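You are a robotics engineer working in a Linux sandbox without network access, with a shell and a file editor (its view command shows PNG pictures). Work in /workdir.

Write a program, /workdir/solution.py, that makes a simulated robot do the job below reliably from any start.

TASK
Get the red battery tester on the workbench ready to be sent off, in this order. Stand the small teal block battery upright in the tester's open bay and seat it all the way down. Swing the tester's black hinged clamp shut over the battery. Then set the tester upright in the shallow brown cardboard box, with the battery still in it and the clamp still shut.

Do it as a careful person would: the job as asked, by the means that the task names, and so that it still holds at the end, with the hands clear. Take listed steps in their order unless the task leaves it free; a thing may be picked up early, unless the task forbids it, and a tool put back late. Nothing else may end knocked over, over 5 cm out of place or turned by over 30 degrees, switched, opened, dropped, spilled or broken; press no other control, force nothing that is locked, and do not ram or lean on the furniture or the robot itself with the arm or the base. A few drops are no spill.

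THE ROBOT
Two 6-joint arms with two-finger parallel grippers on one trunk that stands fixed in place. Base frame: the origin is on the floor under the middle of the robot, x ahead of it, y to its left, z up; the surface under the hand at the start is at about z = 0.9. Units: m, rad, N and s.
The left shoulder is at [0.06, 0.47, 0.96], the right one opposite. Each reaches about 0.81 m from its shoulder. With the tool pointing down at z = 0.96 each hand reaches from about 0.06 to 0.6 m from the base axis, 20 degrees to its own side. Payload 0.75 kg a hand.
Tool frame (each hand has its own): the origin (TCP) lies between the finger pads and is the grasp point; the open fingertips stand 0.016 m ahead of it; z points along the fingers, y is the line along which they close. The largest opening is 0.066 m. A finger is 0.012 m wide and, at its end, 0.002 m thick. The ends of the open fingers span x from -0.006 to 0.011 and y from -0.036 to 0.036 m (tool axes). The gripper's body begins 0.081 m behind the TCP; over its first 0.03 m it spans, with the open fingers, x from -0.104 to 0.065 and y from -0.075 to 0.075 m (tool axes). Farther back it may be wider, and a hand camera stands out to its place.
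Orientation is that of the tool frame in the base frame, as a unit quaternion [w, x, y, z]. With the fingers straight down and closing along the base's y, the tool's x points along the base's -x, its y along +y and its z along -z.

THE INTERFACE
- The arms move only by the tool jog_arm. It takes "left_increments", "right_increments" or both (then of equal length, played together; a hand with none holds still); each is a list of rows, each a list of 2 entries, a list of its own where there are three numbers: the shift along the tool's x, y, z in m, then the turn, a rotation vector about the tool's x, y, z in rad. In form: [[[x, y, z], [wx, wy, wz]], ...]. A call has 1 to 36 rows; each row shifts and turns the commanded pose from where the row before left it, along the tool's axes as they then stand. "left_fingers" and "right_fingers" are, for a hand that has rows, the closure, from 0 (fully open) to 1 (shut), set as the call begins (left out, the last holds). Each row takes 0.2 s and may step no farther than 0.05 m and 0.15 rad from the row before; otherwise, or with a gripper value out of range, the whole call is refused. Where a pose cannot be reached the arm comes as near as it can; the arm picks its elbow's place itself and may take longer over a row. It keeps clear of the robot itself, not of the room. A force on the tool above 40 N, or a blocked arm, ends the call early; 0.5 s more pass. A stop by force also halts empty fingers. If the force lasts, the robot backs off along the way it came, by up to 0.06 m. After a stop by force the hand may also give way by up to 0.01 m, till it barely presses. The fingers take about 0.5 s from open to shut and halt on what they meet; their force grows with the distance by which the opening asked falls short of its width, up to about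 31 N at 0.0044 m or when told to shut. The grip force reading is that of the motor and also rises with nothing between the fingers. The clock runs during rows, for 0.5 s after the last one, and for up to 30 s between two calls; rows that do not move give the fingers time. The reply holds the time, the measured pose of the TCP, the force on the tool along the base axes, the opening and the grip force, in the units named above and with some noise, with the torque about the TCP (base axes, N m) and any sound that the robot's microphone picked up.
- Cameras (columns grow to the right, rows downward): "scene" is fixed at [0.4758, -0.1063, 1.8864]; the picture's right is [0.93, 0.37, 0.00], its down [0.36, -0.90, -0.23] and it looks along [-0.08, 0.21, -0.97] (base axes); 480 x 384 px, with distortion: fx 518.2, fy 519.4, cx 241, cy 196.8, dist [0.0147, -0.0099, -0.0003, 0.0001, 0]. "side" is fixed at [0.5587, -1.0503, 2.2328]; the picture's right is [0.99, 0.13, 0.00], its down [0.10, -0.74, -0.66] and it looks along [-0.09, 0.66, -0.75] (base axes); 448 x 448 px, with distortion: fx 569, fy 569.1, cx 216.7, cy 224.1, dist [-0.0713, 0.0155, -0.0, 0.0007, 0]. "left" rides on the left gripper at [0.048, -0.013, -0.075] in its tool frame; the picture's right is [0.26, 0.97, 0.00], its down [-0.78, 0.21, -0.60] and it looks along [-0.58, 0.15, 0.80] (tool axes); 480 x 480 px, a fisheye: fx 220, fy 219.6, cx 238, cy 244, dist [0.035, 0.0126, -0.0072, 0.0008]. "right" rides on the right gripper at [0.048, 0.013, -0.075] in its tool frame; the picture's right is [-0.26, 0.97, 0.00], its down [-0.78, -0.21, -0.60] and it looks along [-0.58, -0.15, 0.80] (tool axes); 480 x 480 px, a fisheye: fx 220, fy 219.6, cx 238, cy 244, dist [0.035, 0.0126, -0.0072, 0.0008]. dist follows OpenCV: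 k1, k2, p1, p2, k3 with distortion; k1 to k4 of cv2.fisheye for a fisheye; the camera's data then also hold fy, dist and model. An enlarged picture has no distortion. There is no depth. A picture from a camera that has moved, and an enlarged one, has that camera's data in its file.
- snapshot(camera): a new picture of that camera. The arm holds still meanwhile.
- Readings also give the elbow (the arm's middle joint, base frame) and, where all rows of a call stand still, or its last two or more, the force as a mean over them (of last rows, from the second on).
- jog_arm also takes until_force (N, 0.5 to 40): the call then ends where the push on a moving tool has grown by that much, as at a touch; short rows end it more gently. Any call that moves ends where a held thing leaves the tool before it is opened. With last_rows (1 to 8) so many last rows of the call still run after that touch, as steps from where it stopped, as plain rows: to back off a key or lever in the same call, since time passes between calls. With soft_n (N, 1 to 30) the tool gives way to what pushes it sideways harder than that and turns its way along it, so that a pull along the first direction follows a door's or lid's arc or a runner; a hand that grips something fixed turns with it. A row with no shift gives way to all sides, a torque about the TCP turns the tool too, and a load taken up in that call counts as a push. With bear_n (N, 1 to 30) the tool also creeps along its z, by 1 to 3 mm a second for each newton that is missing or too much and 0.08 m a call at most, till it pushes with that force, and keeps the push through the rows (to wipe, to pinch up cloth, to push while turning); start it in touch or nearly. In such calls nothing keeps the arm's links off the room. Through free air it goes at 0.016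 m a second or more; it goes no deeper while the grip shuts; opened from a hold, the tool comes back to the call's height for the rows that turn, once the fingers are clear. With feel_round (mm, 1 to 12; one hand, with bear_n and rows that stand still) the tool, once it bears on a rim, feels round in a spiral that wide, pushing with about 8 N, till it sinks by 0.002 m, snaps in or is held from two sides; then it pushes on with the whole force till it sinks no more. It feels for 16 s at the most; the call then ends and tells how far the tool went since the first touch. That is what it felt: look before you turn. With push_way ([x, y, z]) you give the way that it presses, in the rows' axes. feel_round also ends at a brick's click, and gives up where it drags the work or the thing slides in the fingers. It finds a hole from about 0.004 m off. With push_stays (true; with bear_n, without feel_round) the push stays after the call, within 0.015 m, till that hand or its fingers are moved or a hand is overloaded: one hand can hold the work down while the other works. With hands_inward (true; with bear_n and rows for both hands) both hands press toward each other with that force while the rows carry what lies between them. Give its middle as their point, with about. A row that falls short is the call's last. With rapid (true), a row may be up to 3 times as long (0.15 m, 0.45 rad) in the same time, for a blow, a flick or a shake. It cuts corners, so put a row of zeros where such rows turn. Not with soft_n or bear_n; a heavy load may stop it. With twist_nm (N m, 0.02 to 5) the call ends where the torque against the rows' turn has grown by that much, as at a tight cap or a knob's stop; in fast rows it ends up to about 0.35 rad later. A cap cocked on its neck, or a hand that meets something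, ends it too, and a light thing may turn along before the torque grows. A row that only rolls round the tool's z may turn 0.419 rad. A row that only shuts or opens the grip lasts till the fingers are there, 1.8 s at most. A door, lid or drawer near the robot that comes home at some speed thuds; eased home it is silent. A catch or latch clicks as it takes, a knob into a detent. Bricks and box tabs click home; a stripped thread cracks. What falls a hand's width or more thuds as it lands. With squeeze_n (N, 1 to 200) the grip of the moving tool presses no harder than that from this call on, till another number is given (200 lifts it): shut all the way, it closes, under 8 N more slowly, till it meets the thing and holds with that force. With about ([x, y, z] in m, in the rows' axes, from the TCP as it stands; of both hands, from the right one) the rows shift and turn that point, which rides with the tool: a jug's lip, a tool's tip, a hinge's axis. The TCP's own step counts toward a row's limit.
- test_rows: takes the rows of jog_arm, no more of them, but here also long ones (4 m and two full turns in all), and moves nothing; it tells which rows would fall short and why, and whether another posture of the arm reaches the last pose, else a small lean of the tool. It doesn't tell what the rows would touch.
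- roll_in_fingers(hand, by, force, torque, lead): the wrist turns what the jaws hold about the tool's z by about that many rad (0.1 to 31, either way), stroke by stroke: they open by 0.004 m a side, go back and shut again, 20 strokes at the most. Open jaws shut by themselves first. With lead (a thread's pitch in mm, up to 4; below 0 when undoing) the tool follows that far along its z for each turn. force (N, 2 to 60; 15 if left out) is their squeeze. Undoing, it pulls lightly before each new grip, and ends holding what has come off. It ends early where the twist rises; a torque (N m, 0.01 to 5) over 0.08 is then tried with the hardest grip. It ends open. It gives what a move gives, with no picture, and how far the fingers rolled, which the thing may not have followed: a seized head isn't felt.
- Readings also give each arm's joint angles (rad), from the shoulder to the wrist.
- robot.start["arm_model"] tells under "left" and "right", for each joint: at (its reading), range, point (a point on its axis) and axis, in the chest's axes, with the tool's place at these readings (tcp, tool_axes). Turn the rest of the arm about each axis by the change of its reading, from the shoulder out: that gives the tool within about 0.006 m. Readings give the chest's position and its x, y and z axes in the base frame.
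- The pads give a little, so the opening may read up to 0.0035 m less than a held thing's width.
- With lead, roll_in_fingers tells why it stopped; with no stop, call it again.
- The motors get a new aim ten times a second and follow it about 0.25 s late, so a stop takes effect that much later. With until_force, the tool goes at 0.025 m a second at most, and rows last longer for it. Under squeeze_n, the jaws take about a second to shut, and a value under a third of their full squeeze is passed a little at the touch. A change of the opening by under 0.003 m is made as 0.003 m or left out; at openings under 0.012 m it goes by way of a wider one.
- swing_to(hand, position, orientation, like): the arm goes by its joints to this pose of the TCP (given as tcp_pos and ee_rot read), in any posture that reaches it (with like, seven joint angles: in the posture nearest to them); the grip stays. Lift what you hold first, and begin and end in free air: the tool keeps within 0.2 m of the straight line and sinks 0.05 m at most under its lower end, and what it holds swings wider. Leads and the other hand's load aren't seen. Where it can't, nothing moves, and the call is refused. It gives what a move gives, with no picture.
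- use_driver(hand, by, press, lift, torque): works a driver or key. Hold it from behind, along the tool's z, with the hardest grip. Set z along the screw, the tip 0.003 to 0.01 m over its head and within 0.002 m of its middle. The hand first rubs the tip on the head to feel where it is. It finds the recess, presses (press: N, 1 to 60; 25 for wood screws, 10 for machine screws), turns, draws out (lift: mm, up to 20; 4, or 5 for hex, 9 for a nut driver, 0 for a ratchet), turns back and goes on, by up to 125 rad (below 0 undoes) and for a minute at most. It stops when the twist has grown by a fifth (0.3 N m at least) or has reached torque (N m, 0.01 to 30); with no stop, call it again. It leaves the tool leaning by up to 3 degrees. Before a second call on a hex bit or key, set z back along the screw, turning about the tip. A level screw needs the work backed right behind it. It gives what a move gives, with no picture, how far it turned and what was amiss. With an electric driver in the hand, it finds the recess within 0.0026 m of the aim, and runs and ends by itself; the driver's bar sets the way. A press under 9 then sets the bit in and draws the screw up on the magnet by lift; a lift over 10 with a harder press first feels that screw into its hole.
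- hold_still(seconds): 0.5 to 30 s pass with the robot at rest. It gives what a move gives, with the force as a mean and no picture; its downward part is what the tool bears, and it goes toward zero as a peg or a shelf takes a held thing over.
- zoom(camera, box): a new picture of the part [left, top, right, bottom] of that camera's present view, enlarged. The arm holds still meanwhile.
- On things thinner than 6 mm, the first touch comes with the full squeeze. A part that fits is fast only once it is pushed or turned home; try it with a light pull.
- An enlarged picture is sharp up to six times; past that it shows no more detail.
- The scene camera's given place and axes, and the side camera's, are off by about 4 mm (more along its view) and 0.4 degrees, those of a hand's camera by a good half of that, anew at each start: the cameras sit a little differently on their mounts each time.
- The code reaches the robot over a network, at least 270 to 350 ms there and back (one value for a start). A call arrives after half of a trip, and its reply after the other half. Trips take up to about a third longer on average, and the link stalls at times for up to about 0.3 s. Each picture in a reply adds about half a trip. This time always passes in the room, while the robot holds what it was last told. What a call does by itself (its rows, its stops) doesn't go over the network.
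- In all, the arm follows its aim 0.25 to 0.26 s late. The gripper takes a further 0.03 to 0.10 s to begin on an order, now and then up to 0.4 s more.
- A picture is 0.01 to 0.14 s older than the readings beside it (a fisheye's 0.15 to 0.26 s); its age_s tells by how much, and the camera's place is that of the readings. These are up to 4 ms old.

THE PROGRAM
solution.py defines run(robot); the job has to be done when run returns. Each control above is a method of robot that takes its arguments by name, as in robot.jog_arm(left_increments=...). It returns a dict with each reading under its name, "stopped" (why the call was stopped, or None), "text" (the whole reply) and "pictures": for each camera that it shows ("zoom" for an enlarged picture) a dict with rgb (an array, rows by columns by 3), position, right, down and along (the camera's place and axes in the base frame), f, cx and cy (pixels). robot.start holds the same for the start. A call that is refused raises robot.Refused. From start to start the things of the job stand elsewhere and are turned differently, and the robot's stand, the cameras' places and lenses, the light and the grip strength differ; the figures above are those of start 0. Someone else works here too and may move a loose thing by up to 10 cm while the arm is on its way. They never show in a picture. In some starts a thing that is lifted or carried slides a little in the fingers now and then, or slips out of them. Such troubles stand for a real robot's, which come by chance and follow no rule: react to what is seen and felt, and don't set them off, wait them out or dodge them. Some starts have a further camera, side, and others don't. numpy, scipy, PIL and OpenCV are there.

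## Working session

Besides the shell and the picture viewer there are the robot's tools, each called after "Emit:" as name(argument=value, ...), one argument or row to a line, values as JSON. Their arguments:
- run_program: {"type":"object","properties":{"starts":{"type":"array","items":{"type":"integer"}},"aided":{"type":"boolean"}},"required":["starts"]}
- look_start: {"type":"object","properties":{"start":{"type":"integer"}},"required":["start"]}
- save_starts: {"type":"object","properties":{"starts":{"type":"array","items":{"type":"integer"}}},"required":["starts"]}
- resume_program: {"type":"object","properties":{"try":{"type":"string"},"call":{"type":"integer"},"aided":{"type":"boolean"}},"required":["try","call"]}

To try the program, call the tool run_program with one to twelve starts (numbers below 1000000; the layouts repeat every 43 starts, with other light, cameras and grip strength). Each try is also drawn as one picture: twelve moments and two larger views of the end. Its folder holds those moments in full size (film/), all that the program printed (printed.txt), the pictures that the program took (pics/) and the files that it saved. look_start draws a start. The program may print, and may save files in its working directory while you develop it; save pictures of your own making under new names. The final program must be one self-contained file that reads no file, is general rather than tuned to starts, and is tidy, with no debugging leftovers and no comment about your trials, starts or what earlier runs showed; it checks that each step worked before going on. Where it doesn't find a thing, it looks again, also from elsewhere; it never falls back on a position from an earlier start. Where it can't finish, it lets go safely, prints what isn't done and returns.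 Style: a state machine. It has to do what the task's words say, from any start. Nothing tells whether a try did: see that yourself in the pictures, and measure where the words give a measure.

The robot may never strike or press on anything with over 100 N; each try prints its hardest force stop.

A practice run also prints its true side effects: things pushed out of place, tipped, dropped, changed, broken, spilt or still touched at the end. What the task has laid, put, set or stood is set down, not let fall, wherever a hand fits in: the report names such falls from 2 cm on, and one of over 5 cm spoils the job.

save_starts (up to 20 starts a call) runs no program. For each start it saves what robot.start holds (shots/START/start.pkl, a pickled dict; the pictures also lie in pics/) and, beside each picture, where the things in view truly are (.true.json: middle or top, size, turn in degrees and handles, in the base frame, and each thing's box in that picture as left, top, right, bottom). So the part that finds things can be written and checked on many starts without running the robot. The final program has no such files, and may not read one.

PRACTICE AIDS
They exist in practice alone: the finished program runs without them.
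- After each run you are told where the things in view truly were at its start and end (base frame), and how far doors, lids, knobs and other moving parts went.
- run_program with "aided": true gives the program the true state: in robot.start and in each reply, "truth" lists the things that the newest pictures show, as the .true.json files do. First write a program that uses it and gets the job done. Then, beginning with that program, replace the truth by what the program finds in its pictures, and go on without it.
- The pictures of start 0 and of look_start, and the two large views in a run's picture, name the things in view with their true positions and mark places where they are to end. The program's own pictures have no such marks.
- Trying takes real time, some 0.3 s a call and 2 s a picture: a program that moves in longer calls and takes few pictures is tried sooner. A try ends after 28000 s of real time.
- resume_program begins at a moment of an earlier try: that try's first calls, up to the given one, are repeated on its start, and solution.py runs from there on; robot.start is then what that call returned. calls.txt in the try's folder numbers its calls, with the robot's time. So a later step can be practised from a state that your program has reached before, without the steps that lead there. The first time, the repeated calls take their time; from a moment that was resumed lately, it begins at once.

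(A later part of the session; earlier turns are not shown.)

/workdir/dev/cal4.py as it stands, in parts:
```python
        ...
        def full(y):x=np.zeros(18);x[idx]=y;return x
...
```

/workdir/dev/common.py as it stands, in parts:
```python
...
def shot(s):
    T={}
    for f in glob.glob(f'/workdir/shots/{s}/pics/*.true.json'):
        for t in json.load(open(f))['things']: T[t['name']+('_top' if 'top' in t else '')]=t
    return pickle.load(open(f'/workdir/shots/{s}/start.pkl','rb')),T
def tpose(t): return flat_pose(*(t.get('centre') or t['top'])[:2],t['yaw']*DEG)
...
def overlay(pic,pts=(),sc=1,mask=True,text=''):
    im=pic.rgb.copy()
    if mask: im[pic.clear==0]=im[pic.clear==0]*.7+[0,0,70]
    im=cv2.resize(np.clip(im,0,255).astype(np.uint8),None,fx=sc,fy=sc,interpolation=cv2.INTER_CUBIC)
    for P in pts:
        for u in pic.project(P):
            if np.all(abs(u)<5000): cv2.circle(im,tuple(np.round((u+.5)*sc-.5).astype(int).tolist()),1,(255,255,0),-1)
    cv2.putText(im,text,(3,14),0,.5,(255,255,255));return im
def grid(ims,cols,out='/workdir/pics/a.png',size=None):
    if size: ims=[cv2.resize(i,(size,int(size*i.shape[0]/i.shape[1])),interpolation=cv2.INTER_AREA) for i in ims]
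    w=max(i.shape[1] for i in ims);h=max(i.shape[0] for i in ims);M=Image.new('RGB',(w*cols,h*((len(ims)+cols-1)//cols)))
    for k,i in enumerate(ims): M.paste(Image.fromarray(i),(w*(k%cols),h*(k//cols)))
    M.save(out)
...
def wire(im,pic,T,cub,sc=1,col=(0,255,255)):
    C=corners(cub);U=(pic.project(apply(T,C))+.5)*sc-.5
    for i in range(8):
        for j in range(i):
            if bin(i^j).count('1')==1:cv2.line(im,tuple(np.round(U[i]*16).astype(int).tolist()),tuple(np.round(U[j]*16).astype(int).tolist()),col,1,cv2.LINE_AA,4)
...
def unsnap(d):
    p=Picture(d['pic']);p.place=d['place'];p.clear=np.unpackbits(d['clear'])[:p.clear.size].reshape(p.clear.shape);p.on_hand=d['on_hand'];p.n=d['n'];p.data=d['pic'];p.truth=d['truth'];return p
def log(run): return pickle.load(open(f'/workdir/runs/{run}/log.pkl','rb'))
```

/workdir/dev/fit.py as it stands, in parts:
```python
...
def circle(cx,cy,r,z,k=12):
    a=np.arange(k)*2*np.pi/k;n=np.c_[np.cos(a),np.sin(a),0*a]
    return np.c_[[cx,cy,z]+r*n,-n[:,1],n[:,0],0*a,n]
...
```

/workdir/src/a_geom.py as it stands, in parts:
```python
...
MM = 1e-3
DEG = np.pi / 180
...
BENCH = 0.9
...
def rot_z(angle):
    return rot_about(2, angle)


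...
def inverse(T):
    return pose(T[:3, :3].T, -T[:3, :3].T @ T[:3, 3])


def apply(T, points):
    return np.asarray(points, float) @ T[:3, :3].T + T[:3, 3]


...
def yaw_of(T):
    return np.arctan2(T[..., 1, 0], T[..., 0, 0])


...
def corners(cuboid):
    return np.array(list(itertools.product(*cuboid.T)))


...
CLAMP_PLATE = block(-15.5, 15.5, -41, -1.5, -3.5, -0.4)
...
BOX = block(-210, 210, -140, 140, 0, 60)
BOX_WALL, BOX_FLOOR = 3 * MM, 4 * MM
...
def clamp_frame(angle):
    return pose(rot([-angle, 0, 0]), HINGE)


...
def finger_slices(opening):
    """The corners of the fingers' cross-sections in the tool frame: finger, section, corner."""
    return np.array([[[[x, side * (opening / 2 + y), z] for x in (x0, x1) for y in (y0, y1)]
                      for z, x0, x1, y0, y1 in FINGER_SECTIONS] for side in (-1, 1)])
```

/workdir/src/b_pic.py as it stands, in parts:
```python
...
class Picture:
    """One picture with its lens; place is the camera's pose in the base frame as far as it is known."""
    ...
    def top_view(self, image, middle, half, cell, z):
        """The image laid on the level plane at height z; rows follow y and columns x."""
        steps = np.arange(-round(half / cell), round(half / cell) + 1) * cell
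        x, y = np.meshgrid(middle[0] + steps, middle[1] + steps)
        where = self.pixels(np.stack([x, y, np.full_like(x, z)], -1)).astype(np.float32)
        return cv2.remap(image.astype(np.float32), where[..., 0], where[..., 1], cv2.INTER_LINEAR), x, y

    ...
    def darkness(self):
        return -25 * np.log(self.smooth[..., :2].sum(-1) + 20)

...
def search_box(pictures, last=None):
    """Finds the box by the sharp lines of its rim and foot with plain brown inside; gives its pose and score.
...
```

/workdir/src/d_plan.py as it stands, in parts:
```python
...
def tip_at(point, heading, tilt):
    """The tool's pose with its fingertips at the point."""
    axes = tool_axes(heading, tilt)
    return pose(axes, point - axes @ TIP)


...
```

View /workdir/pics/a.png

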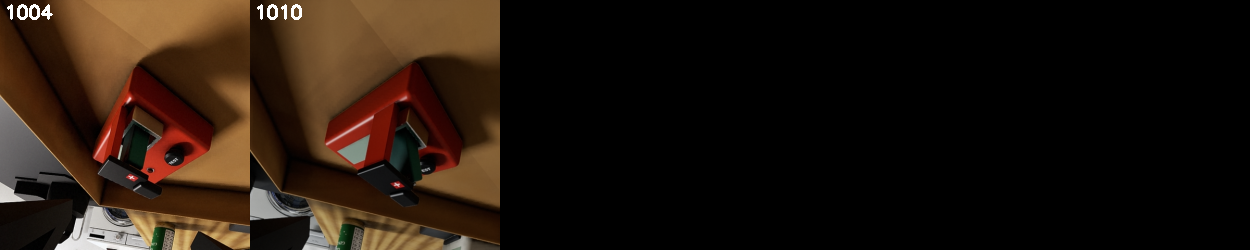

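```bash
cd /workdir; sed -n 234,290p runs/031_start1010/dbg.txt | cut -c1-175 | grep -v 'clamp_angle\|fit_tester'
```

```text
 choose h-90t44P
 take tester h-90t44P
   search_tester #151 0.87 0.87 308 (397,140,0.6 y143 l0.1)
   .152 t297 n19 p[319 90 95] e[1 -3 -2] q[8 7]4 s59 F23 op46/0 t[396 139 39]142/0 a[352 141 54]143/0 cl1  
   .154 t301 n5 p[328 109 73] e[-2 1 -4] q[44 3]8 s78 F24 op46/0 t[396 139 39]142/0 a[352 141 54]143/0 cl1  
   .155 t302 n1 p[330 108 78] e[0 -0 0] q[41 23]11 s76 F8 op46/0 t[396 139 39]142/0 a[352 141 54]143/0 cl1  
   .157 t306 n5 p[340 121 63] e[1 1 1] q[40 6]6 s87 F23 op46/0 t[396 139 39]142/0 a[352 141 54]143/0 cl1  
   .158 t309 n8 p[340 121 63] e[1 1 1] q[40 7]3 s87 F10 op25/22 t[395 140 40]142/0 a[351 141 54]143/0 cl1  
   best_fit #159 0.76 0.76 166 (397,141,0.9 y143 l0.1)
   tip in load [33.9 41.6 48.5] turn [0 -0 0]
   .160 t311 n4 p[340 120 75] e[0 -1 -3] q[48 18]10 s82 F10 op25/23 t[392 134 45]143/7 a[350 138 63]140/7 cl8  
   best_fit #161 0.82 0.82 198 (391,131,6.7 y143 l7.1)
   tip in load [33.8 37.3 50.3] turn [7 -0 0]
== BOX_TESTER T(398,141,0.0 y143 l0.0) BNone cl0 loadedTrue dq[1 0 0 -4 -2 -1] off[-7 -6 0]
   .162 t315 n9 p[289 182 169] e[-1 0 1] q[46 -2]14 s114 F20 op25/23 t[331 183 128]143/24 a[298 198 149]143/52 cl24  
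   best_fit #164 0.74 0.74 193 (323,171,92.4 y143 l23.9)
   tip in load [33.6 27.5 56.1] turn [24 -0 -0]
   .165 t322 n4 p[275 199 189] e[-1 0 -1] q[41 6]15 s121 F17 op25/23 t[317 200 148]142/24 a[284 214 169]142/52 cl24  
   .166 t326 n17 p[414 -40 187] e[1 2 -2] q[7 25]3 s47 F25 op24/23 t[410 -84 145]50/25 a[426 -52 167]50/53 cl25  
   .167 t328 n4 p[429 -63 161] e[0 1 -1] q[5 29]5 s36 F27 op24/23 t[424 -107 119]50/25 a[440 -75 140]49/53 cl25  
   search_box (505,-100,0.0 y0 l0.0) 0.52
   best_fit #169 0.78 0.78 194 (417,-95,84.4 y51 l24.2)
   tip in load [33.4 26.9 56.0] turn [24 -1 1]
 put (435,-114,4.0 y50 l0.0)
   .170 t332 n6 p[430 -68 92] e[1 -2 3] q[9 -2]8 s60 F8 op24/23 t[431 -117 56]50/16 a[445 -84 74]50/53 cl16  
   best_fit #171 0.82 0.82 211 (428,-110,18.7 y50 l15.6)
   tip in load [33.2 32.3 53.0] turn [16 -0 0]
 lower (425,-62,70.5 y140 l135.8)
   .172 t334 n3 p[426 -63 91] e[2 -1 3] q[43 -3]5 s67 F27 op24/22 t[429 -113 55]50/15 a[443 -79 74]50/52 cl16  
   .173 t335 n2 p[424 -62 90] e[-0 0 3] q[38 -2]4 s70 F21 op24/23 t[427 -112 55]50/14 a[441 -78 73]50/51 cl16  
   .174 t336 n2 p[424 -62 88] e[-1 -0 3] q[-3 18]14 s68 F20 op24/23 t[428 -113 54]50/14 a[441 -79 72]50/50 cl14  
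   .175 t338 n2 p[424 -62 87] e[-0 -0 3] q[-4 7]11 s67 F22 op24/23 t[429 -114 53]50/13 a[442 -80 71]50/49 cl13  
   .176 t339 n2 p[424 -60 72] e[-0 1 -11] q[10 -3]8 s70 F6 op24/23 t[437 -118 46]50/3 a[448 -82 61]50/39 cl2  
   .177 t340 n2 p[424 -61 68] e[-0 1 1] q[7 2]14 s69 F21 op24/23 t[438 -119 44]51/1 a[449 -83 59]51/37 cl-0  ['heard: click']
   .178 t342 n2 p[425 -62 68] e[0 -0 3] q[4 1]13 s69 F12 op24/23 t[439 -121 44]51/0 a[449 -84 59]51/37 cl-0  
   .179 t344 n4 p[425 -63 67] e[0 -2 2] q[6 1]11 s69 F6 op46/0 t[440 -121 43]50/0 a[450 -84 58]50/36 cl-0  
   .180 t346 n8 p[399 -42 107] e[1 -0 -6] q[49 1]4 s85 F23 op46/0 t[440 -121 43]50/0 a[450 -84 58]50/36 cl-0  
== INSPECT T(435,-114,4.0 y50 l0.0) BNone cl0 loadedTrue dq[1 0 0 -4 -2 -1] off[-7 -6 0]
   .181 t349 n11 p[436 16 175] e[-0 2 6] q[-2 27]13 s67 F23 op66/0 t[440 -121 43]50/0 a[450 -84 58]50/36 cl-0  
== DECIDE T(444,-121,4.0 y51 l0.0) BNone cl0 loadedTrue dq[1 0 -0 -4 -2 -1] off[-7 -5 -0]
== WITHDRAW T(444,-121,4.0 y51 l0.0) BNone cl0 loadedTrue dq[1 0 -0 -4 -2 -1] off[-7 -5 -0]
   .183 t355 n15 p[303 193 284] e[-1 1 4] q[29 18]7 s71 F9 op66/0 t[440 -121 43]50/0 a[450 -84 58]50/36 cl-0  
```

```bash
cd /workdir/dev; cat > g1.py <<'EOF'
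from common import *
import re
def margin(tilt,y,z):
    T=tip_at(np.array([34,y,z])*MM,-90*DEG,tilt*DEG)
    s=finger_slices(24*MM)[0,:,0];P=np.vstack([s[i]+(s[i+1]-s[i])*u for i in range(3) for u in np.linspace(0,1,30)])
    Q=apply(T,P);c=apply(clamp_frame(0),CLAMP_PLATE.T.T)
    lo,hi=c.min(0)[1:],c.max(0)[1:];return np.linalg.norm(np.maximum(np.maximum(lo-Q[:,1:],Q[:,1:]-hi),0),axis=1).min()*1e3
o=[]
for f in sorted(glob.glob('/workdir/runs/0[23]*/dbg.txt')):
    t=open(f).read()
    for m in re.finditer(r'== TAKE_TESTER.*?take tester h-90t(\d+)P(.*?)\n== ',t,re.S):
        tips=re.findall(r'tip in load \[(.*?)\] turn \[(.*?)\]',m[2]);op=re.findall(r' op(\d+)/(\d+)',m[2])
        if len(tips)>1:
            p=list(map(float,tips[0][0].split()));a=float(tips[0][1].split()[0])
            o.append((round(margin(int(m[1])+a,p[1],p[2]),1),m[1],p[1],p[2],op[-1][0],tips[1][1].split()[0]))
print(' | '.join(' '.join(map(str,x)) for x in sorted(o)))
for t in(44,47,50,53,56):print(t,[round(margin(t,y,z),1) for y,z in((43,48),(43,46.5),(43.5,46),(44,46))])
L=[d for k,d in log('031_start1004') if k=='search_box'];ims=[]
for d in (L[1],L[-2],L[-1]):
    p=unsnap(d['ps'][0]);im=overlay(p,sc=2);wire(im,p,inverse(p.place)@d['r'][0],BOX,2);ims.append(im[200:720,200:700])
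grid(ims,3,size=420)
EOF
python3 g1.py
```

```text
0.8 44 41.6 48.5 25 7 | 1.7 44 42.3 47.7 24 -0 | 2.0 44 42.6 47.6 24 -0 | 2.0 44 42.6 49.0 25 2 | 2.0 44 42.7 47.9 24 0 | 2.2 44 43.0 48.0 24 0 | 2.5 44 43.3 48.1 24 0 | 2.7 44 43.8 48.6 24 -0 | 3.0 44 43.7 47.6 23 0 | 3.0 48 42.1 50.9 24 1 | 3.5 44 44.1 48.8 24 1 | 3.6 48 41.8 47.9 24 -0 | 3.7 48 41.4 46.9 24 1 | 3.9 48 43.0 49.5 23 -0 | 3.9 48 43.2 49.8 24 1 | 4.0 44 43.7 45.2 24 0 | 4.0 48 42.7 48.6 24 1 | 4.1 48 43.4 49.7 24 0 | 4.2 48 42.4 47.6 23 0 | 4.2 48 42.5 47.8 23 -0 | 4.3 44 44.7 46.7 24 -0 | 4.3 48 43.0 48.6 24 -1 | 4.4 48 43.1 48.5 24 0 | 4.6 48 42.5 48.3 24 0 | 4.7 48 42.2 46.2 24 -0 | 4.8 48 42.6 46.9 24 0 | 4.8 48 43.9 49.3 24 0 | 4.9 48 42.7 46.7 24 0 | 5.3 48 42.7 45.9 24 0 | 5.4 48 43.3 46.9 24 0 | 5.4 52 40.7 47.1 23 -0 | 5.6 48 43.7 47.1 24 0 | 5.7 48 43.2 46.0 24 -0 | 5.8 48 44.1 47.5 24 0 | 6.1 44 46.4 46.0 24 6 | 6.3 48 44.3 46.9 24 0 | 6.3 52 42.3 48.0 24 0 | 6.6 52 41.9 46.8 24 -0 | 6.7 48 45.3 47.7 23 -0 | 6.7 52 43.1 48.5 24 -0 | 6.9 52 42.8 47.7 23 0 | 9.1 56 43.5 48.8 24 -0 | 9.2 56 42.8 47.6 24 -0 | 9.3 56 43.8 48.8 24 0
44 [np.float64(2.2), np.float64(2.8), np.float64(3.5), np.float64(4.0)]
47 [np.float64(4.0), np.float64(4.7), np.float64(5.3), np.float64(5.8)]
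50 [np.float64(5.7), np.float64(6.5), np.float64(7.2), np.float64(7.6)]
53 [np.float64(7.5), np.float64(8.3), np.float64(9.0), np.float64(9.4)]
56 [np.float64(9.2), np.float64(10.1), np.float64(10.7), np.float64(11.2)]
```

View /workdir/pics/a.png

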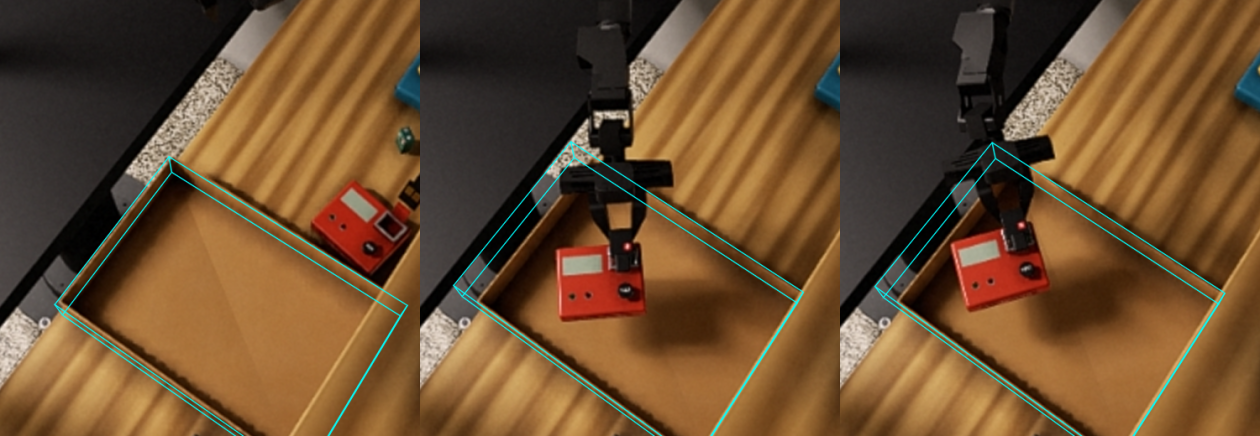

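```bash
cd /workdir/dev; cat p1.py | cut -c1-240; (time python3 p1.py > /tmp/p1_before.txt) 2>&1 | grep real; tail -5 /tmp/p1_before.txt | cut -c1-200
```

```text
from common import *
class FakeRobot:
    def __init__(s,st): s.start=st
def setup(s):
    st,T=shot(s);H=Hand(FakeRobot(st));S=Scene();S.tester=tpose(T['battery tester']);S.battery=tpose(T['block battery']);S.box=tpose(T['ornament box_top'])
    b=T.get('pool water tester read button');px,py=(b['centre'][0]+.063,b['centre'][1]) if b else (.6,.4)
    S.others=[(flat_pose(px,py,0),block(-94,94,-54,54,0,54)),(flat_pose(px,py,0),block(0,80,-35,35,0,88)),(flat_pose(px+.08,py-.12,0),block(-18,18,-18,18,0,66))]
    return H,S
def nm(w):
    if w is None:return '--'
    T=w.poses[-1];return f"h{np.arctan2(-T[0,1],T[1,1])/DEG:.0f}t{np.arctan2(-T[2,0],-T[2,2])/DEG:.0f}"+'P'*int(w.width==24*MM)
def pl(T):return f"({T[0,3]:.2f},{T[1,3]:.2f},{yaw_of(T)/DEG:.0f})"
if __name__=='__main__':
  P=None
  for s in (map(int,sys.argv[1:]) if sys.argv[1:] else range(43)):
    H,S=setup(s);t0=time.time()
    if P is None:
        P=Planner(H,S)
        for k in('pushes','shut_grips'):print(k,' '.join(nm(w) for w in getattr(P,k)))
    P.hand,P.scene=H,S;o=f"{s} {pl(S.tester)}"
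    for k in range(3):
        steps=P.tester_steps();c=P.outlook('tester',steps,S.tester)
        sh=P.shift('tester',P.shifting_grips(),steps,HERE,c-3) if c>6 else None
        if sh is None:break
        S.tester=sh[1];o+=f" {c:.0f} SHIFT {nm(sh[0])} {pl(sh[1])}"
    for k in range(2):
        steps=P.battery_steps();c=P.outlook('battery',steps,S.battery)
        sh=P.shift('battery',P.battery_grips,steps,HERE,c-3) if c>6 else None
        if sh is None:break
        S.battery=sh[1];o+=f" {c:.0f} BAT {nm(sh[0])}"
    i,ci=P.best(P.insertions,S.tester,S.solids('tester','battery'),P.taking_costs())
    p,cp=P.best(P.pushes,S.tester,S.solids('tester','battery'))
    S.loaded=True;S.clamp=0.0
    for k in range(3):
        steps=P.tester_steps();c=P.outlook('tester',steps,S.tester)
        sh=P.shift('tester',P.shut_grips,steps,HERE,c-3) if c>6 else None
        if sh is None:break
        S.tester=sh[1];o+=f" | {c:.0f} TURN {nm(sh[0])} {pl(sh[1])}"
    l,cl=P.best(P.shut_grips,S.tester,S.solids('tester','battery'),P.boxing_costs())
    print(o,f"ins {nm(i)} {ci:.1f} push {nm(p)} {cp:.1f} lift {nm(l)} {cl:.1f} {time.time()-t0:.0f}s")
real	4m34.634s
38 (0.55,0.10,-144) 12 SHIFT h90t25 (0.49,0.19,150) ins h90t25 2.8 push h180t45 0.0 lift h-90t52P 2.1 7s
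39 (0.55,0.11,-50) 15 SHIFT h-0t50 (0.40,0.17,-15) 64 BAT h-0t10 ins h90t20 0.1 push h-0t45 0.0 lift h-90t48P 0.4 7s
40 (0.64,0.23,94) 13 SHIFT h-90t48P (0.52,0.23,120) 9 BAT h90t-30 ins h90t15 0.3 push h180t45 0.0 lift h-90t48P 0.4 6s
41 (0.43,0.11,-175) 8 BAT h-0t-10 | 22 TURN h90t-0 (0.43,0.17,135) ins h90t20 0.1 push h180t45 0.0 lift h-90t48P 0.2 7s
42 (0.52,0.12,83) 10 SHIFT h-90t48P (0.40,0.09,105) ins h90t20 0.1 push h180t45 0.0 lift h-90t52P 2.0 7s
```

```bash
cd /workdir/dev; cat > b1.py <<'EOF'
from common import *
for run in sorted(glob.glob('/workdir/runs/02[2-9]*/log.pkl')+glob.glob('/workdir/runs/03*/log.pkl')):
    name=run.split('/')[-2];L=[d for k,d in log(name) if k=='search_box'];o=[]
    for d in L:
        tr=d['ps'][0]['truth'].get('ornament box_top')
        if len(d['ps'])==3 or not tr:continue
        e=np.linalg.norm(d['r'][0][:2,3]-tr['top'][:2])*1e3
        if e>16 or d['r'][1]<.25:o.append(f"{len(d['ps'])}p e{e:.0f} s{d['r'][1]:.2f}")
    if o:print(name,o)
EOF
python3 b1.py
```

```text
022_start13 ['2p e21 s0.17']
022_start16 ['2p e11 s0.24']
023_start17 ['2p e8 s0.24']
023_start18 ['2p e11 s0.09']
023_start20 ['4p e9 s0.25', '2p e8 s0.20']
023_start22 ['2p e96 s0.13']
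023_start23 ['2p e360 s0.12']
023_start24 ['2p e4 s0.18']
023_start25 ['4p e42 s0.21', '4p e20 s0.30', '2p e12 s0.18']
024_start2 ['1p e9 s0.23']
025_start30 ['4p e10 s0.23', '1p e10 s0.13']
026_start36 ['4p e87 s0.21', '5p e5 s0.23']
027_start36 ['4p e89 s0.20', '5p e3 s0.23']
027_start40 ['4p e5 s0.24']
027_start41 ['4p e5 s0.23', '5p e8 s0.24', '4p e6 s0.23']
028_start35 ['4p e8 s0.24']
028_start42 ['4p e6 s0.22', '4p e7 s0.17', '5p e6 s0.23']
029_start21 ['4p e27 s0.21', '5p e27 s0.26']
031_start1004 ['4p e11 s0.23', '4p e14 s0.16', '5p e11 s0.21', '1p e35 s0.29', '1p e32 s0.43']
```

```bash
cd /workdir/dev; cat > b2.py <<'EOF'
from common import *
rows=[]
for name,n in (('026_start36',4),('029_start21',5),('023_start25',4)):
    d=[d for k,d in log(name) if k=='search_box' and len(d['ps'])==n][0];tr=tpose(d['ps'][0]['truth']['ornament box_top'])
    print(name,d['r'][0][:2,3],yaw_of(d['r'][0])/DEG,tr[:2,3],yaw_of(tr)/DEG)
    for s in [d['ps'][i] for i in (0,1,2,-1)]:
        p=unsnap(s);mid=tr[:2,3];cell=2e-3
        im=np.dstack([p.top_view(p.rgb[...,c]*(.5+.5*p.clear),mid,.3,cell,BENCH+.06)[0] for c in range(3)]).clip(0,255).astype(np.uint8).copy()
        for T,col in((d['r'][0],(0,255,255)),(tr,(255,0,255))):
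            for c in apply(T,corners(BOX))[:,:2]:cv2.circle(im,tuple(np.round((c-mid)/cell+150).astype(int).tolist()),3,col,1)
        rows.append(im[30:-30])
grid(rows,4)
EOF
python3 b2.py
```

```text
026_start36 [ 0.4704 -0.0764] 1.0 [ 0.468 -0.081] 180.0
029_start21 [ 0.5231 -0.0855] 1.0 [ 0.5 -0.1] -180.0
023_start25 [ 0.55  -0.055] 0.0 [ 0.55 -0.05] -180.0
```

View /workdir/pics/a.png

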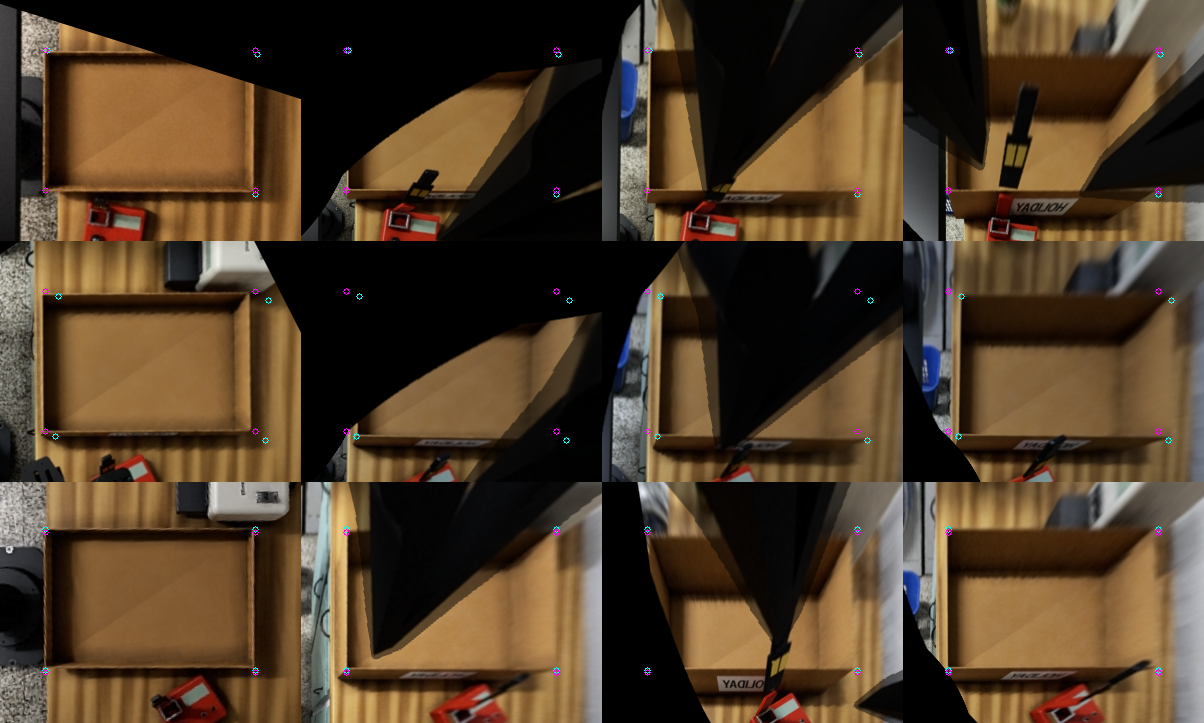

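```bash
cd /workdir/dev; cat > b3.py <<'EOF'
from common import *
from multiprocessing import Pool
cv2.setNumThreads(1)
def work(name):
    out=[]
    for i,d in enumerate(d for k,d in log(name) if k=='search_box' and len(d['ps'])>=4):
        tr=d['ps'][0]['truth'].get('ornament box_top')
        if not tr or i>2:continue
        ps=[unsnap(s) for s in d['ps']];r=[]
        for sel in (ps,ps[:1],ps[1:],ps[-1:],ps[:1]+ps[-1:]):
            t0=time.time();T,s=search_box(sel);r.append((np.linalg.norm(T[:2,3]-tr['top'][:2])*1e3,s))
        out.append((name,i,r))
    return out
if __name__=='__main__':
    names=[r.split('/')[-2] for r in sorted(glob.glob('/workdir/runs/02[4-9]*/log.pkl')+glob.glob('/workdir/runs/03*/log.pkl'))]
    R=sum(Pool(2).map(work,names),[]);pickle.dump(R,open('/tmp/b3.pkl','wb'))
    for n,i,r in R:
        if r[0][0]>16 or r[1][0]>16 or r[4][0]>16:print(n,i,' | '.join(f"{e:.0f} {s:.2f}" for e,s in r))
    E=np.array([[e for e,s in r] for n,i,r in R]);print(len(R),(E>20).sum(0),np.median(E,0))
EOF
time python3 b3.py
```

```text
026_start36 2 87 0.21 | 7 0.77 | 86 0.15 | 86 0.26 | 7 0.36
027_start36 2 89 0.20 | 7 0.77 | 88 0.14 | 86 0.25 | 5 0.37
029_start21 0 27 0.21 | 8 0.88 | 29 0.17 | 110 0.11 | 8 0.34
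029_start21 1 27 0.26 | 8 0.88 | 27 0.24 | 24 0.49 | 23 0.46
031_start1004 0 11 0.23 | 34 0.63 | 6 0.17 | 143 0.19 | 34 0.31
031_start1004 1 11 0.28 | 34 0.63 | 9 0.23 | 15 0.49 | 14 0.50
031_start1004 2 14 0.16 | 32 0.62 | 493 0.10 | 184 0.25 | 32 0.33
78 [ 4  3 23 43  3] [ 5.5902  7.5     7.9057 71.539   5.5902]
real	4m23.497s
user	8m5.151s
sys	0m20.658s
```

Emit:
save_starts(
  starts=[2001,2002,2003,2004,2005,2006,2007,2008,2009,2010,2011,2012,2013,2014,2015,2016,2017,2018,2019,2020],
)

```text
shots/2001: start.pkl, pics/000_scene.true.json, pics/000_right.true.json, pics/000_left.true.json, pics/000_side.true.json
shots/2002: start.pkl, pics/000_scene.true.json, pics/000_right.true.json, pics/000_left.true.json, pics/000_side.true.json
shots/2003: start.pkl, pics/000_scene.true.json, pics/000_right.true.json, pics/000_left.true.json, pics/000_side.true.json
shots/2004: start.pkl, pics/000_scene.true.json, pics/000_right.true.json, pics/000_left.true.json, pics/000_side.true.json
shots/2005: start.pkl, pics/000_scene.true.json, pics/000_right.true.json, pics/000_left.true.json, pics/000_side.true.json
shots/2006: start.pkl, pics/000_scene.true.json, pics/000_right.true.json, pics/000_left.true.json, pics/000_side.true.json
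shots/2007: start.pkl, pics/000_scene.true.json, pics/000_right.true.json, pics/000_left.true.json, pics/000_side.true.json
shots/2008: start.pkl, pics/000_scene.true.json, pics/000_right.true.json, pics/000_left.true.json, pics/000_side.true.json
shots/2009: start.pkl, pics/000_scene.true.json, pics/000_right.true.json, pics/000_left.true.json, pics/000_side.true.json
shots/2010: start.pkl, pics/000_scene.true.json, pics/000_right.true.json, pics/000_left.true.json, pics/000_side.true.json
shots/2011: start.pkl, pics/000_scene.true.json, pics/000_right.true.json, pics/000_left.true.json, pics/000_side.true.json
shots/2012: start.pkl, pics/000_scene.true.json, pics/000_right.true.json, pics/000_left.true.json, pics/000_side.true.json
shots/2013: start.pkl, pics/000_scene.true.json, pics/000_right.true.json, pics/000_left.true.json, pics/000_side.true.json
shots/2014: start.pkl, pics/000_scene.true.json, pics/000_right.true.json, pics/000_left.true.json, pics/000_side.true.json
shots/2015: start.pkl, pics/000_scene.true.json, pics/000_right.true.json, pics/000_left.true.json, pics/000_side.true.json
shots/2016: start.pkl, pics/000_scene.true.json, pics/000_right.true.json, pics/000_left.true.json, pics/000_side.true.json
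shots/2017: start.pkl, pics/000_scene.true.json, pics/000_right.true.json, pics/000_left.true.json, pics/000_side.true.json
shots/2018: start.pkl, pics/000_scene.true.json, pics/000_right.true.json, pics/000_left.true.json, pics/000_side.true.json
shots/2019: start.pkl, pics/000_scene.true.json, pics/000_right.true.json, pics/000_left.true.json, pics/000_side.true.json
shots/2020: start.pkl, pics/000_scene.true.json, pics/000_right.true.json, pics/000_left.true.json, pics/000_side.true.json
```

Emit:
save_starts(
  starts=[2021,2022,2023,2024,2025,2026,2027,2028,2029,2030,2031,2032,2033,2034,2035,2036,2037,2038,2039,2040],
)

```text
shots/2021: start.pkl, pics/000_scene.true.json, pics/000_right.true.json, pics/000_left.true.json, pics/000_side.true.json
shots/2022: start.pkl, pics/000_scene.true.json, pics/000_right.true.json, pics/000_left.true.json, pics/000_side.true.json
shots/2023: start.pkl, pics/000_scene.true.json, pics/000_right.true.json, pics/000_left.true.json, pics/000_side.true.json
shots/2024: start.pkl, pics/000_scene.true.json, pics/000_right.true.json, pics/000_left.true.json, pics/000_side.true.json
shots/2025: start.pkl, pics/000_scene.true.json, pics/000_right.true.json, pics/000_left.true.json, pics/000_side.true.json
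shots/2026: start.pkl, pics/000_scene.true.json, pics/000_right.true.json, pics/000_left.true.json, pics/000_side.true.json
shots/2027: start.pkl, pics/000_scene.true.json, pics/000_right.true.json, pics/000_left.true.json, pics/000_side.true.json
shots/2028: start.pkl, pics/000_scene.true.json, pics/000_right.true.json, pics/000_left.true.json, pics/000_side.true.json
shots/2029: start.pkl, pics/000_scene.true.json, pics/000_right.true.json, pics/000_left.true.json, pics/000_side.true.json
shots/2030: start.pkl, pics/000_scene.true.json, pics/000_right.true.json, pics/000_left.true.json, pics/000_side.true.json
shots/2031: start.pkl, pics/000_scene.true.json, pics/000_right.true.json, pics/000_left.true.json, pics/000_side.true.json
shots/2032: start.pkl, pics/000_scene.true.json, pics/000_right.true.json, pics/000_left.true.json, pics/000_side.true.json
shots/2033: start.pkl, pics/000_scene.true.json, pics/000_right.true.json, pics/000_left.true.json, pics/000_side.true.json
shots/2034: start.pkl, pics/000_scene.true.json, pics/000_right.true.json, pics/000_left.true.json, pics/000_side.true.json
shots/2035: start.pkl, pics/000_scene.true.json, pics/000_right.true.json, pics/000_left.true.json, pics/000_side.true.json
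shots/2036: start.pkl, pics/000_scene.true.json, pics/000_right.true.json, pics/000_left.true.json, pics/000_side.true.json
shots/2037: start.pkl, pics/000_scene.true.json, pics/000_right.true.json, pics/000_left.true.json, pics/000_side.true.json
shots/2038: start.pkl, pics/000_scene.true.json, pics/000_right.true.json, pics/000_left.true.json, pics/000_side.true.json
shots/2039: start.pkl, pics/000_scene.true.json, pics/000_right.true.json, pics/000_left.true.json, pics/000_side.true.json
shots/2040: start.pkl, pics/000_scene.true.json, pics/000_right.true.json, pics/000_left.true.json, pics/000_side.true.json
```

```bash
cd /workdir/dev; ls ../shots | wc -l; cat > b4.py <<'EOF'
from common import *
from multiprocessing import Pool
cv2.setNumThreads(1)
cell,middle=2.5*MM,np.array([0.55,-0.05])
def layers_of(picture):
    layers=0.
    for level in (BOX[1,2],BOX_FLOOR):
        def view(image): return picture.top_view(image, middle, 0.52, cell, BENCH + level)[0]
        known = cv2.erode(view(picture.clear), np.ones((7, 7)))
        brown = view(picture.brown());dark = view(picture.darkness())
        fine = dark - cv2.GaussianBlur(dark, (0, 0), 2.0)
        slope = cv2.Sobel(fine, -1, 1, 0) / 4 + 1j * cv2.Sobel(fine, -1, 0, 1) / 4
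        lines = slope ** 2 / (abs(slope) ** 2 + 4) * known * cv2.blur(brown, (5, 5)) * (1.0 if level > 0.03 else 0.6)
        plain = known * brown * (0.25 - np.minimum(abs(cv2.GaussianBlur(dark, (0, 0), 1.5)- cv2.GaussianBlur(dark, (0, 0), 6)) / 3, 0.6))
        layers = layers + np.dstack([lines.real, lines.imag, plain]).astype(np.float32)
    return cv2.GaussianBlur(layers,(0,0),1.0)
def work(name):
    out=[]
    if name.isdigit():
        st,T=shot(name);t=T.get('ornament box_top')
        if t:out.append((name,0,[layers_of(Picture(st['pictures']['scene']))],tpose(t)))
        return out
    for i,d in enumerate(d for k,d in log(name) if k=='search_box' and len(d['ps'])>=4):
        tr=d['ps'][0]['truth'].get('ornament box_top')
        if not tr or i>2:continue
        L=[layers_of(unsnap(s)) for s in d['ps']];out.append((name,i,[L[0],sum(L[1:])/len(L[1:])],tpose(tr)))
    return out
if __name__=='__main__':
    names=[r.split('/')[-2] for r in sorted(glob.glob('/workdir/runs/02[3-9]*/log.pkl')+glob.glob('/workdir/runs/03*/log.pkl'))]+sorted(os.listdir('/workdir/shots'))
    R=sum(Pool(2).map(work,names),[]);pickle.dump(R,open('/tmp/b4.pkl','wb'));print(len(R))
EOF
time python3 b4.py
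cat > b5.py <<'EOF'
from common import *
from multiprocessing import Pool
cv2.setNumThreads(1)
cell,middle=2.5*MM,np.array([0.55,-0.05])
def solve(layers,tr,w,ext=24):
    size,(long,short)=len(layers),np.round(BOX[1,:2]/cell-0.6).astype(int)
    grid=(np.dstack(np.meshgrid(np.arange(long,size-long),np.arange(short,size-short)))-size//2)*cell
    best=[-9,0,0];good=-9;bad=-9
    def kern(h):
        k=np.r_[np.full(ext,-w/(2*ext)),np.zeros(3),np.full(2*h+1,1/(2*h+1)),np.zeros(3),np.full(ext,-w/(2*ext))];return k.astype(np.float32)
    for yaw in yaw_of(tr)+np.arange(-3,4)*DEG:
        turned=cv2.warpAffine(layers,cv2.getRotationMatrix2D((size//2,size//2),yaw/DEG,1),(size,size))
        across=(turned[...,0]*np.cos(2*yaw)+turned[...,1]*np.sin(2*yaw)).astype(np.float32)
        ends=cv2.filter2D(np.maximum(across,0),-1,kern(short)[:,None]);sides=cv2.filter2D(np.maximum(-across,0),-1,kern(long)[None])
        if CLIP:ends,sides=np.maximum(ends,0),np.maximum(sides,0)
        score=sum(np.roll(ends,way*long,1)+np.roll(sides,way*short,0) for way in(-1,1))/4
        score=(score+cv2.blur(turned[...,2],(2*long-15,2*short-15)))[short:-short,long:-long].ravel()
        e=np.linalg.norm(middle+grid.reshape(-1,2)@rot_z(yaw)[:2,:2].T-tr[:2,3],axis=1)
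        good=max(good,score[e<.02].max());bad=max(bad,score[e>=.025].max())
    return good,bad
CLIP=True
R=pickle.load(open('/tmp/b4.pkl','rb'))
def job(a):
    w,hw=a;o=[]
    for n,i,L,tr in R:
        if hw and len(L)<2:continue
        g,b=solve((L[0]+hw*L[-1])/(1+hw),tr,w);o.append((round(g-b,3),round(g,2),n[-9:],i))
    o.sort();return f"w{w} hand{hw} n{len(o)} wrong {sum(x[0]<0 for x in o)} med {np.median([x[0] for x in o]):.2f} min good {min(x[1] for x in o):.2f} "+' '.join(f"{x[2]}/{x[3]}:{x[0]:.2f}" for x in o[:7])
for l in Pool(2).map(job,[(0,0),(.6,0),(1,0),(0,3),(0,1),(.6,1),(1,1),(1,2)]):print(l)
EOF
time python3 b5.py
```

```text
83
176
w0 hand0 n176 wrong 4 med 0.23 min good 0.20 2033/0:-0.05 start1004/0:-0.04 start1004/1:-0.04 start1004/2:-0.03 2002/0:0.01 13/0:0.06 2029/0:0.06
w0.6 hand0 n176 wrong 0 med 0.23 min good 0.15 start1004/0:0.02 start1004/1:0.02 start1004/2:0.02 2033/0:0.04 2002/0:0.04 2029/0:0.05 18/0:0.05
w1 hand0 n176 wrong 0 med 0.23 min good 0.12 start1004/2:0.02 start1004/0:0.03 start1004/1:0.03 18/0:0.04 2029/0:0.04 2033/0:0.06 2/0:0.07
w0 hand3 n93 wrong 3 med 0.12 min good 0.16 3_start25/1:-0.04 9_start21/0:-0.03 9_start21/1:-0.03 start1004/2:0.01 3_start25/2:0.02 8_start50/2:0.04 start1004/0:0.04
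w0 hand1 n93 wrong 1 med 0.16 min good 0.30 start1004/2:-0.00 start1004/0:0.03 start1004/1:0.04 8_start50/2:0.06 4_start28/2:0.07 9_start21/1:0.08 3_start25/2:0.08
w0.6 hand1 n93 wrong 0 med 0.16 min good 0.26 start1004/2:0.02 start1004/0:0.03 start1004/1:0.04 8_start50/2:0.06 9_start21/1:0.08 4_start28/2:0.08 6_start34/2:0.09
w1 hand1 n93 wrong 0 med 0.16 min good 0.23 start1004/2:0.02 start1004/0:0.04 start1004/1:0.04 8_start50/2:0.07 8_start42/2:0.08 6_start34/2:0.08 8_start35/2:0.08
w1 hand2 n93 wrong 1 med 0.13 min good 0.17 9_start21/1:-0.01 3_start25/1:0.00 9_start21/0:0.01 start1004/2:0.02 3_start25/2:0.03 start1004/0:0.04 8_start50/2:0.05
real	0m27.217s
user	0m43.186s
sys	0m9.022s

real	1m2.629s
user	1m49.234s
sys	0m5.100s
```

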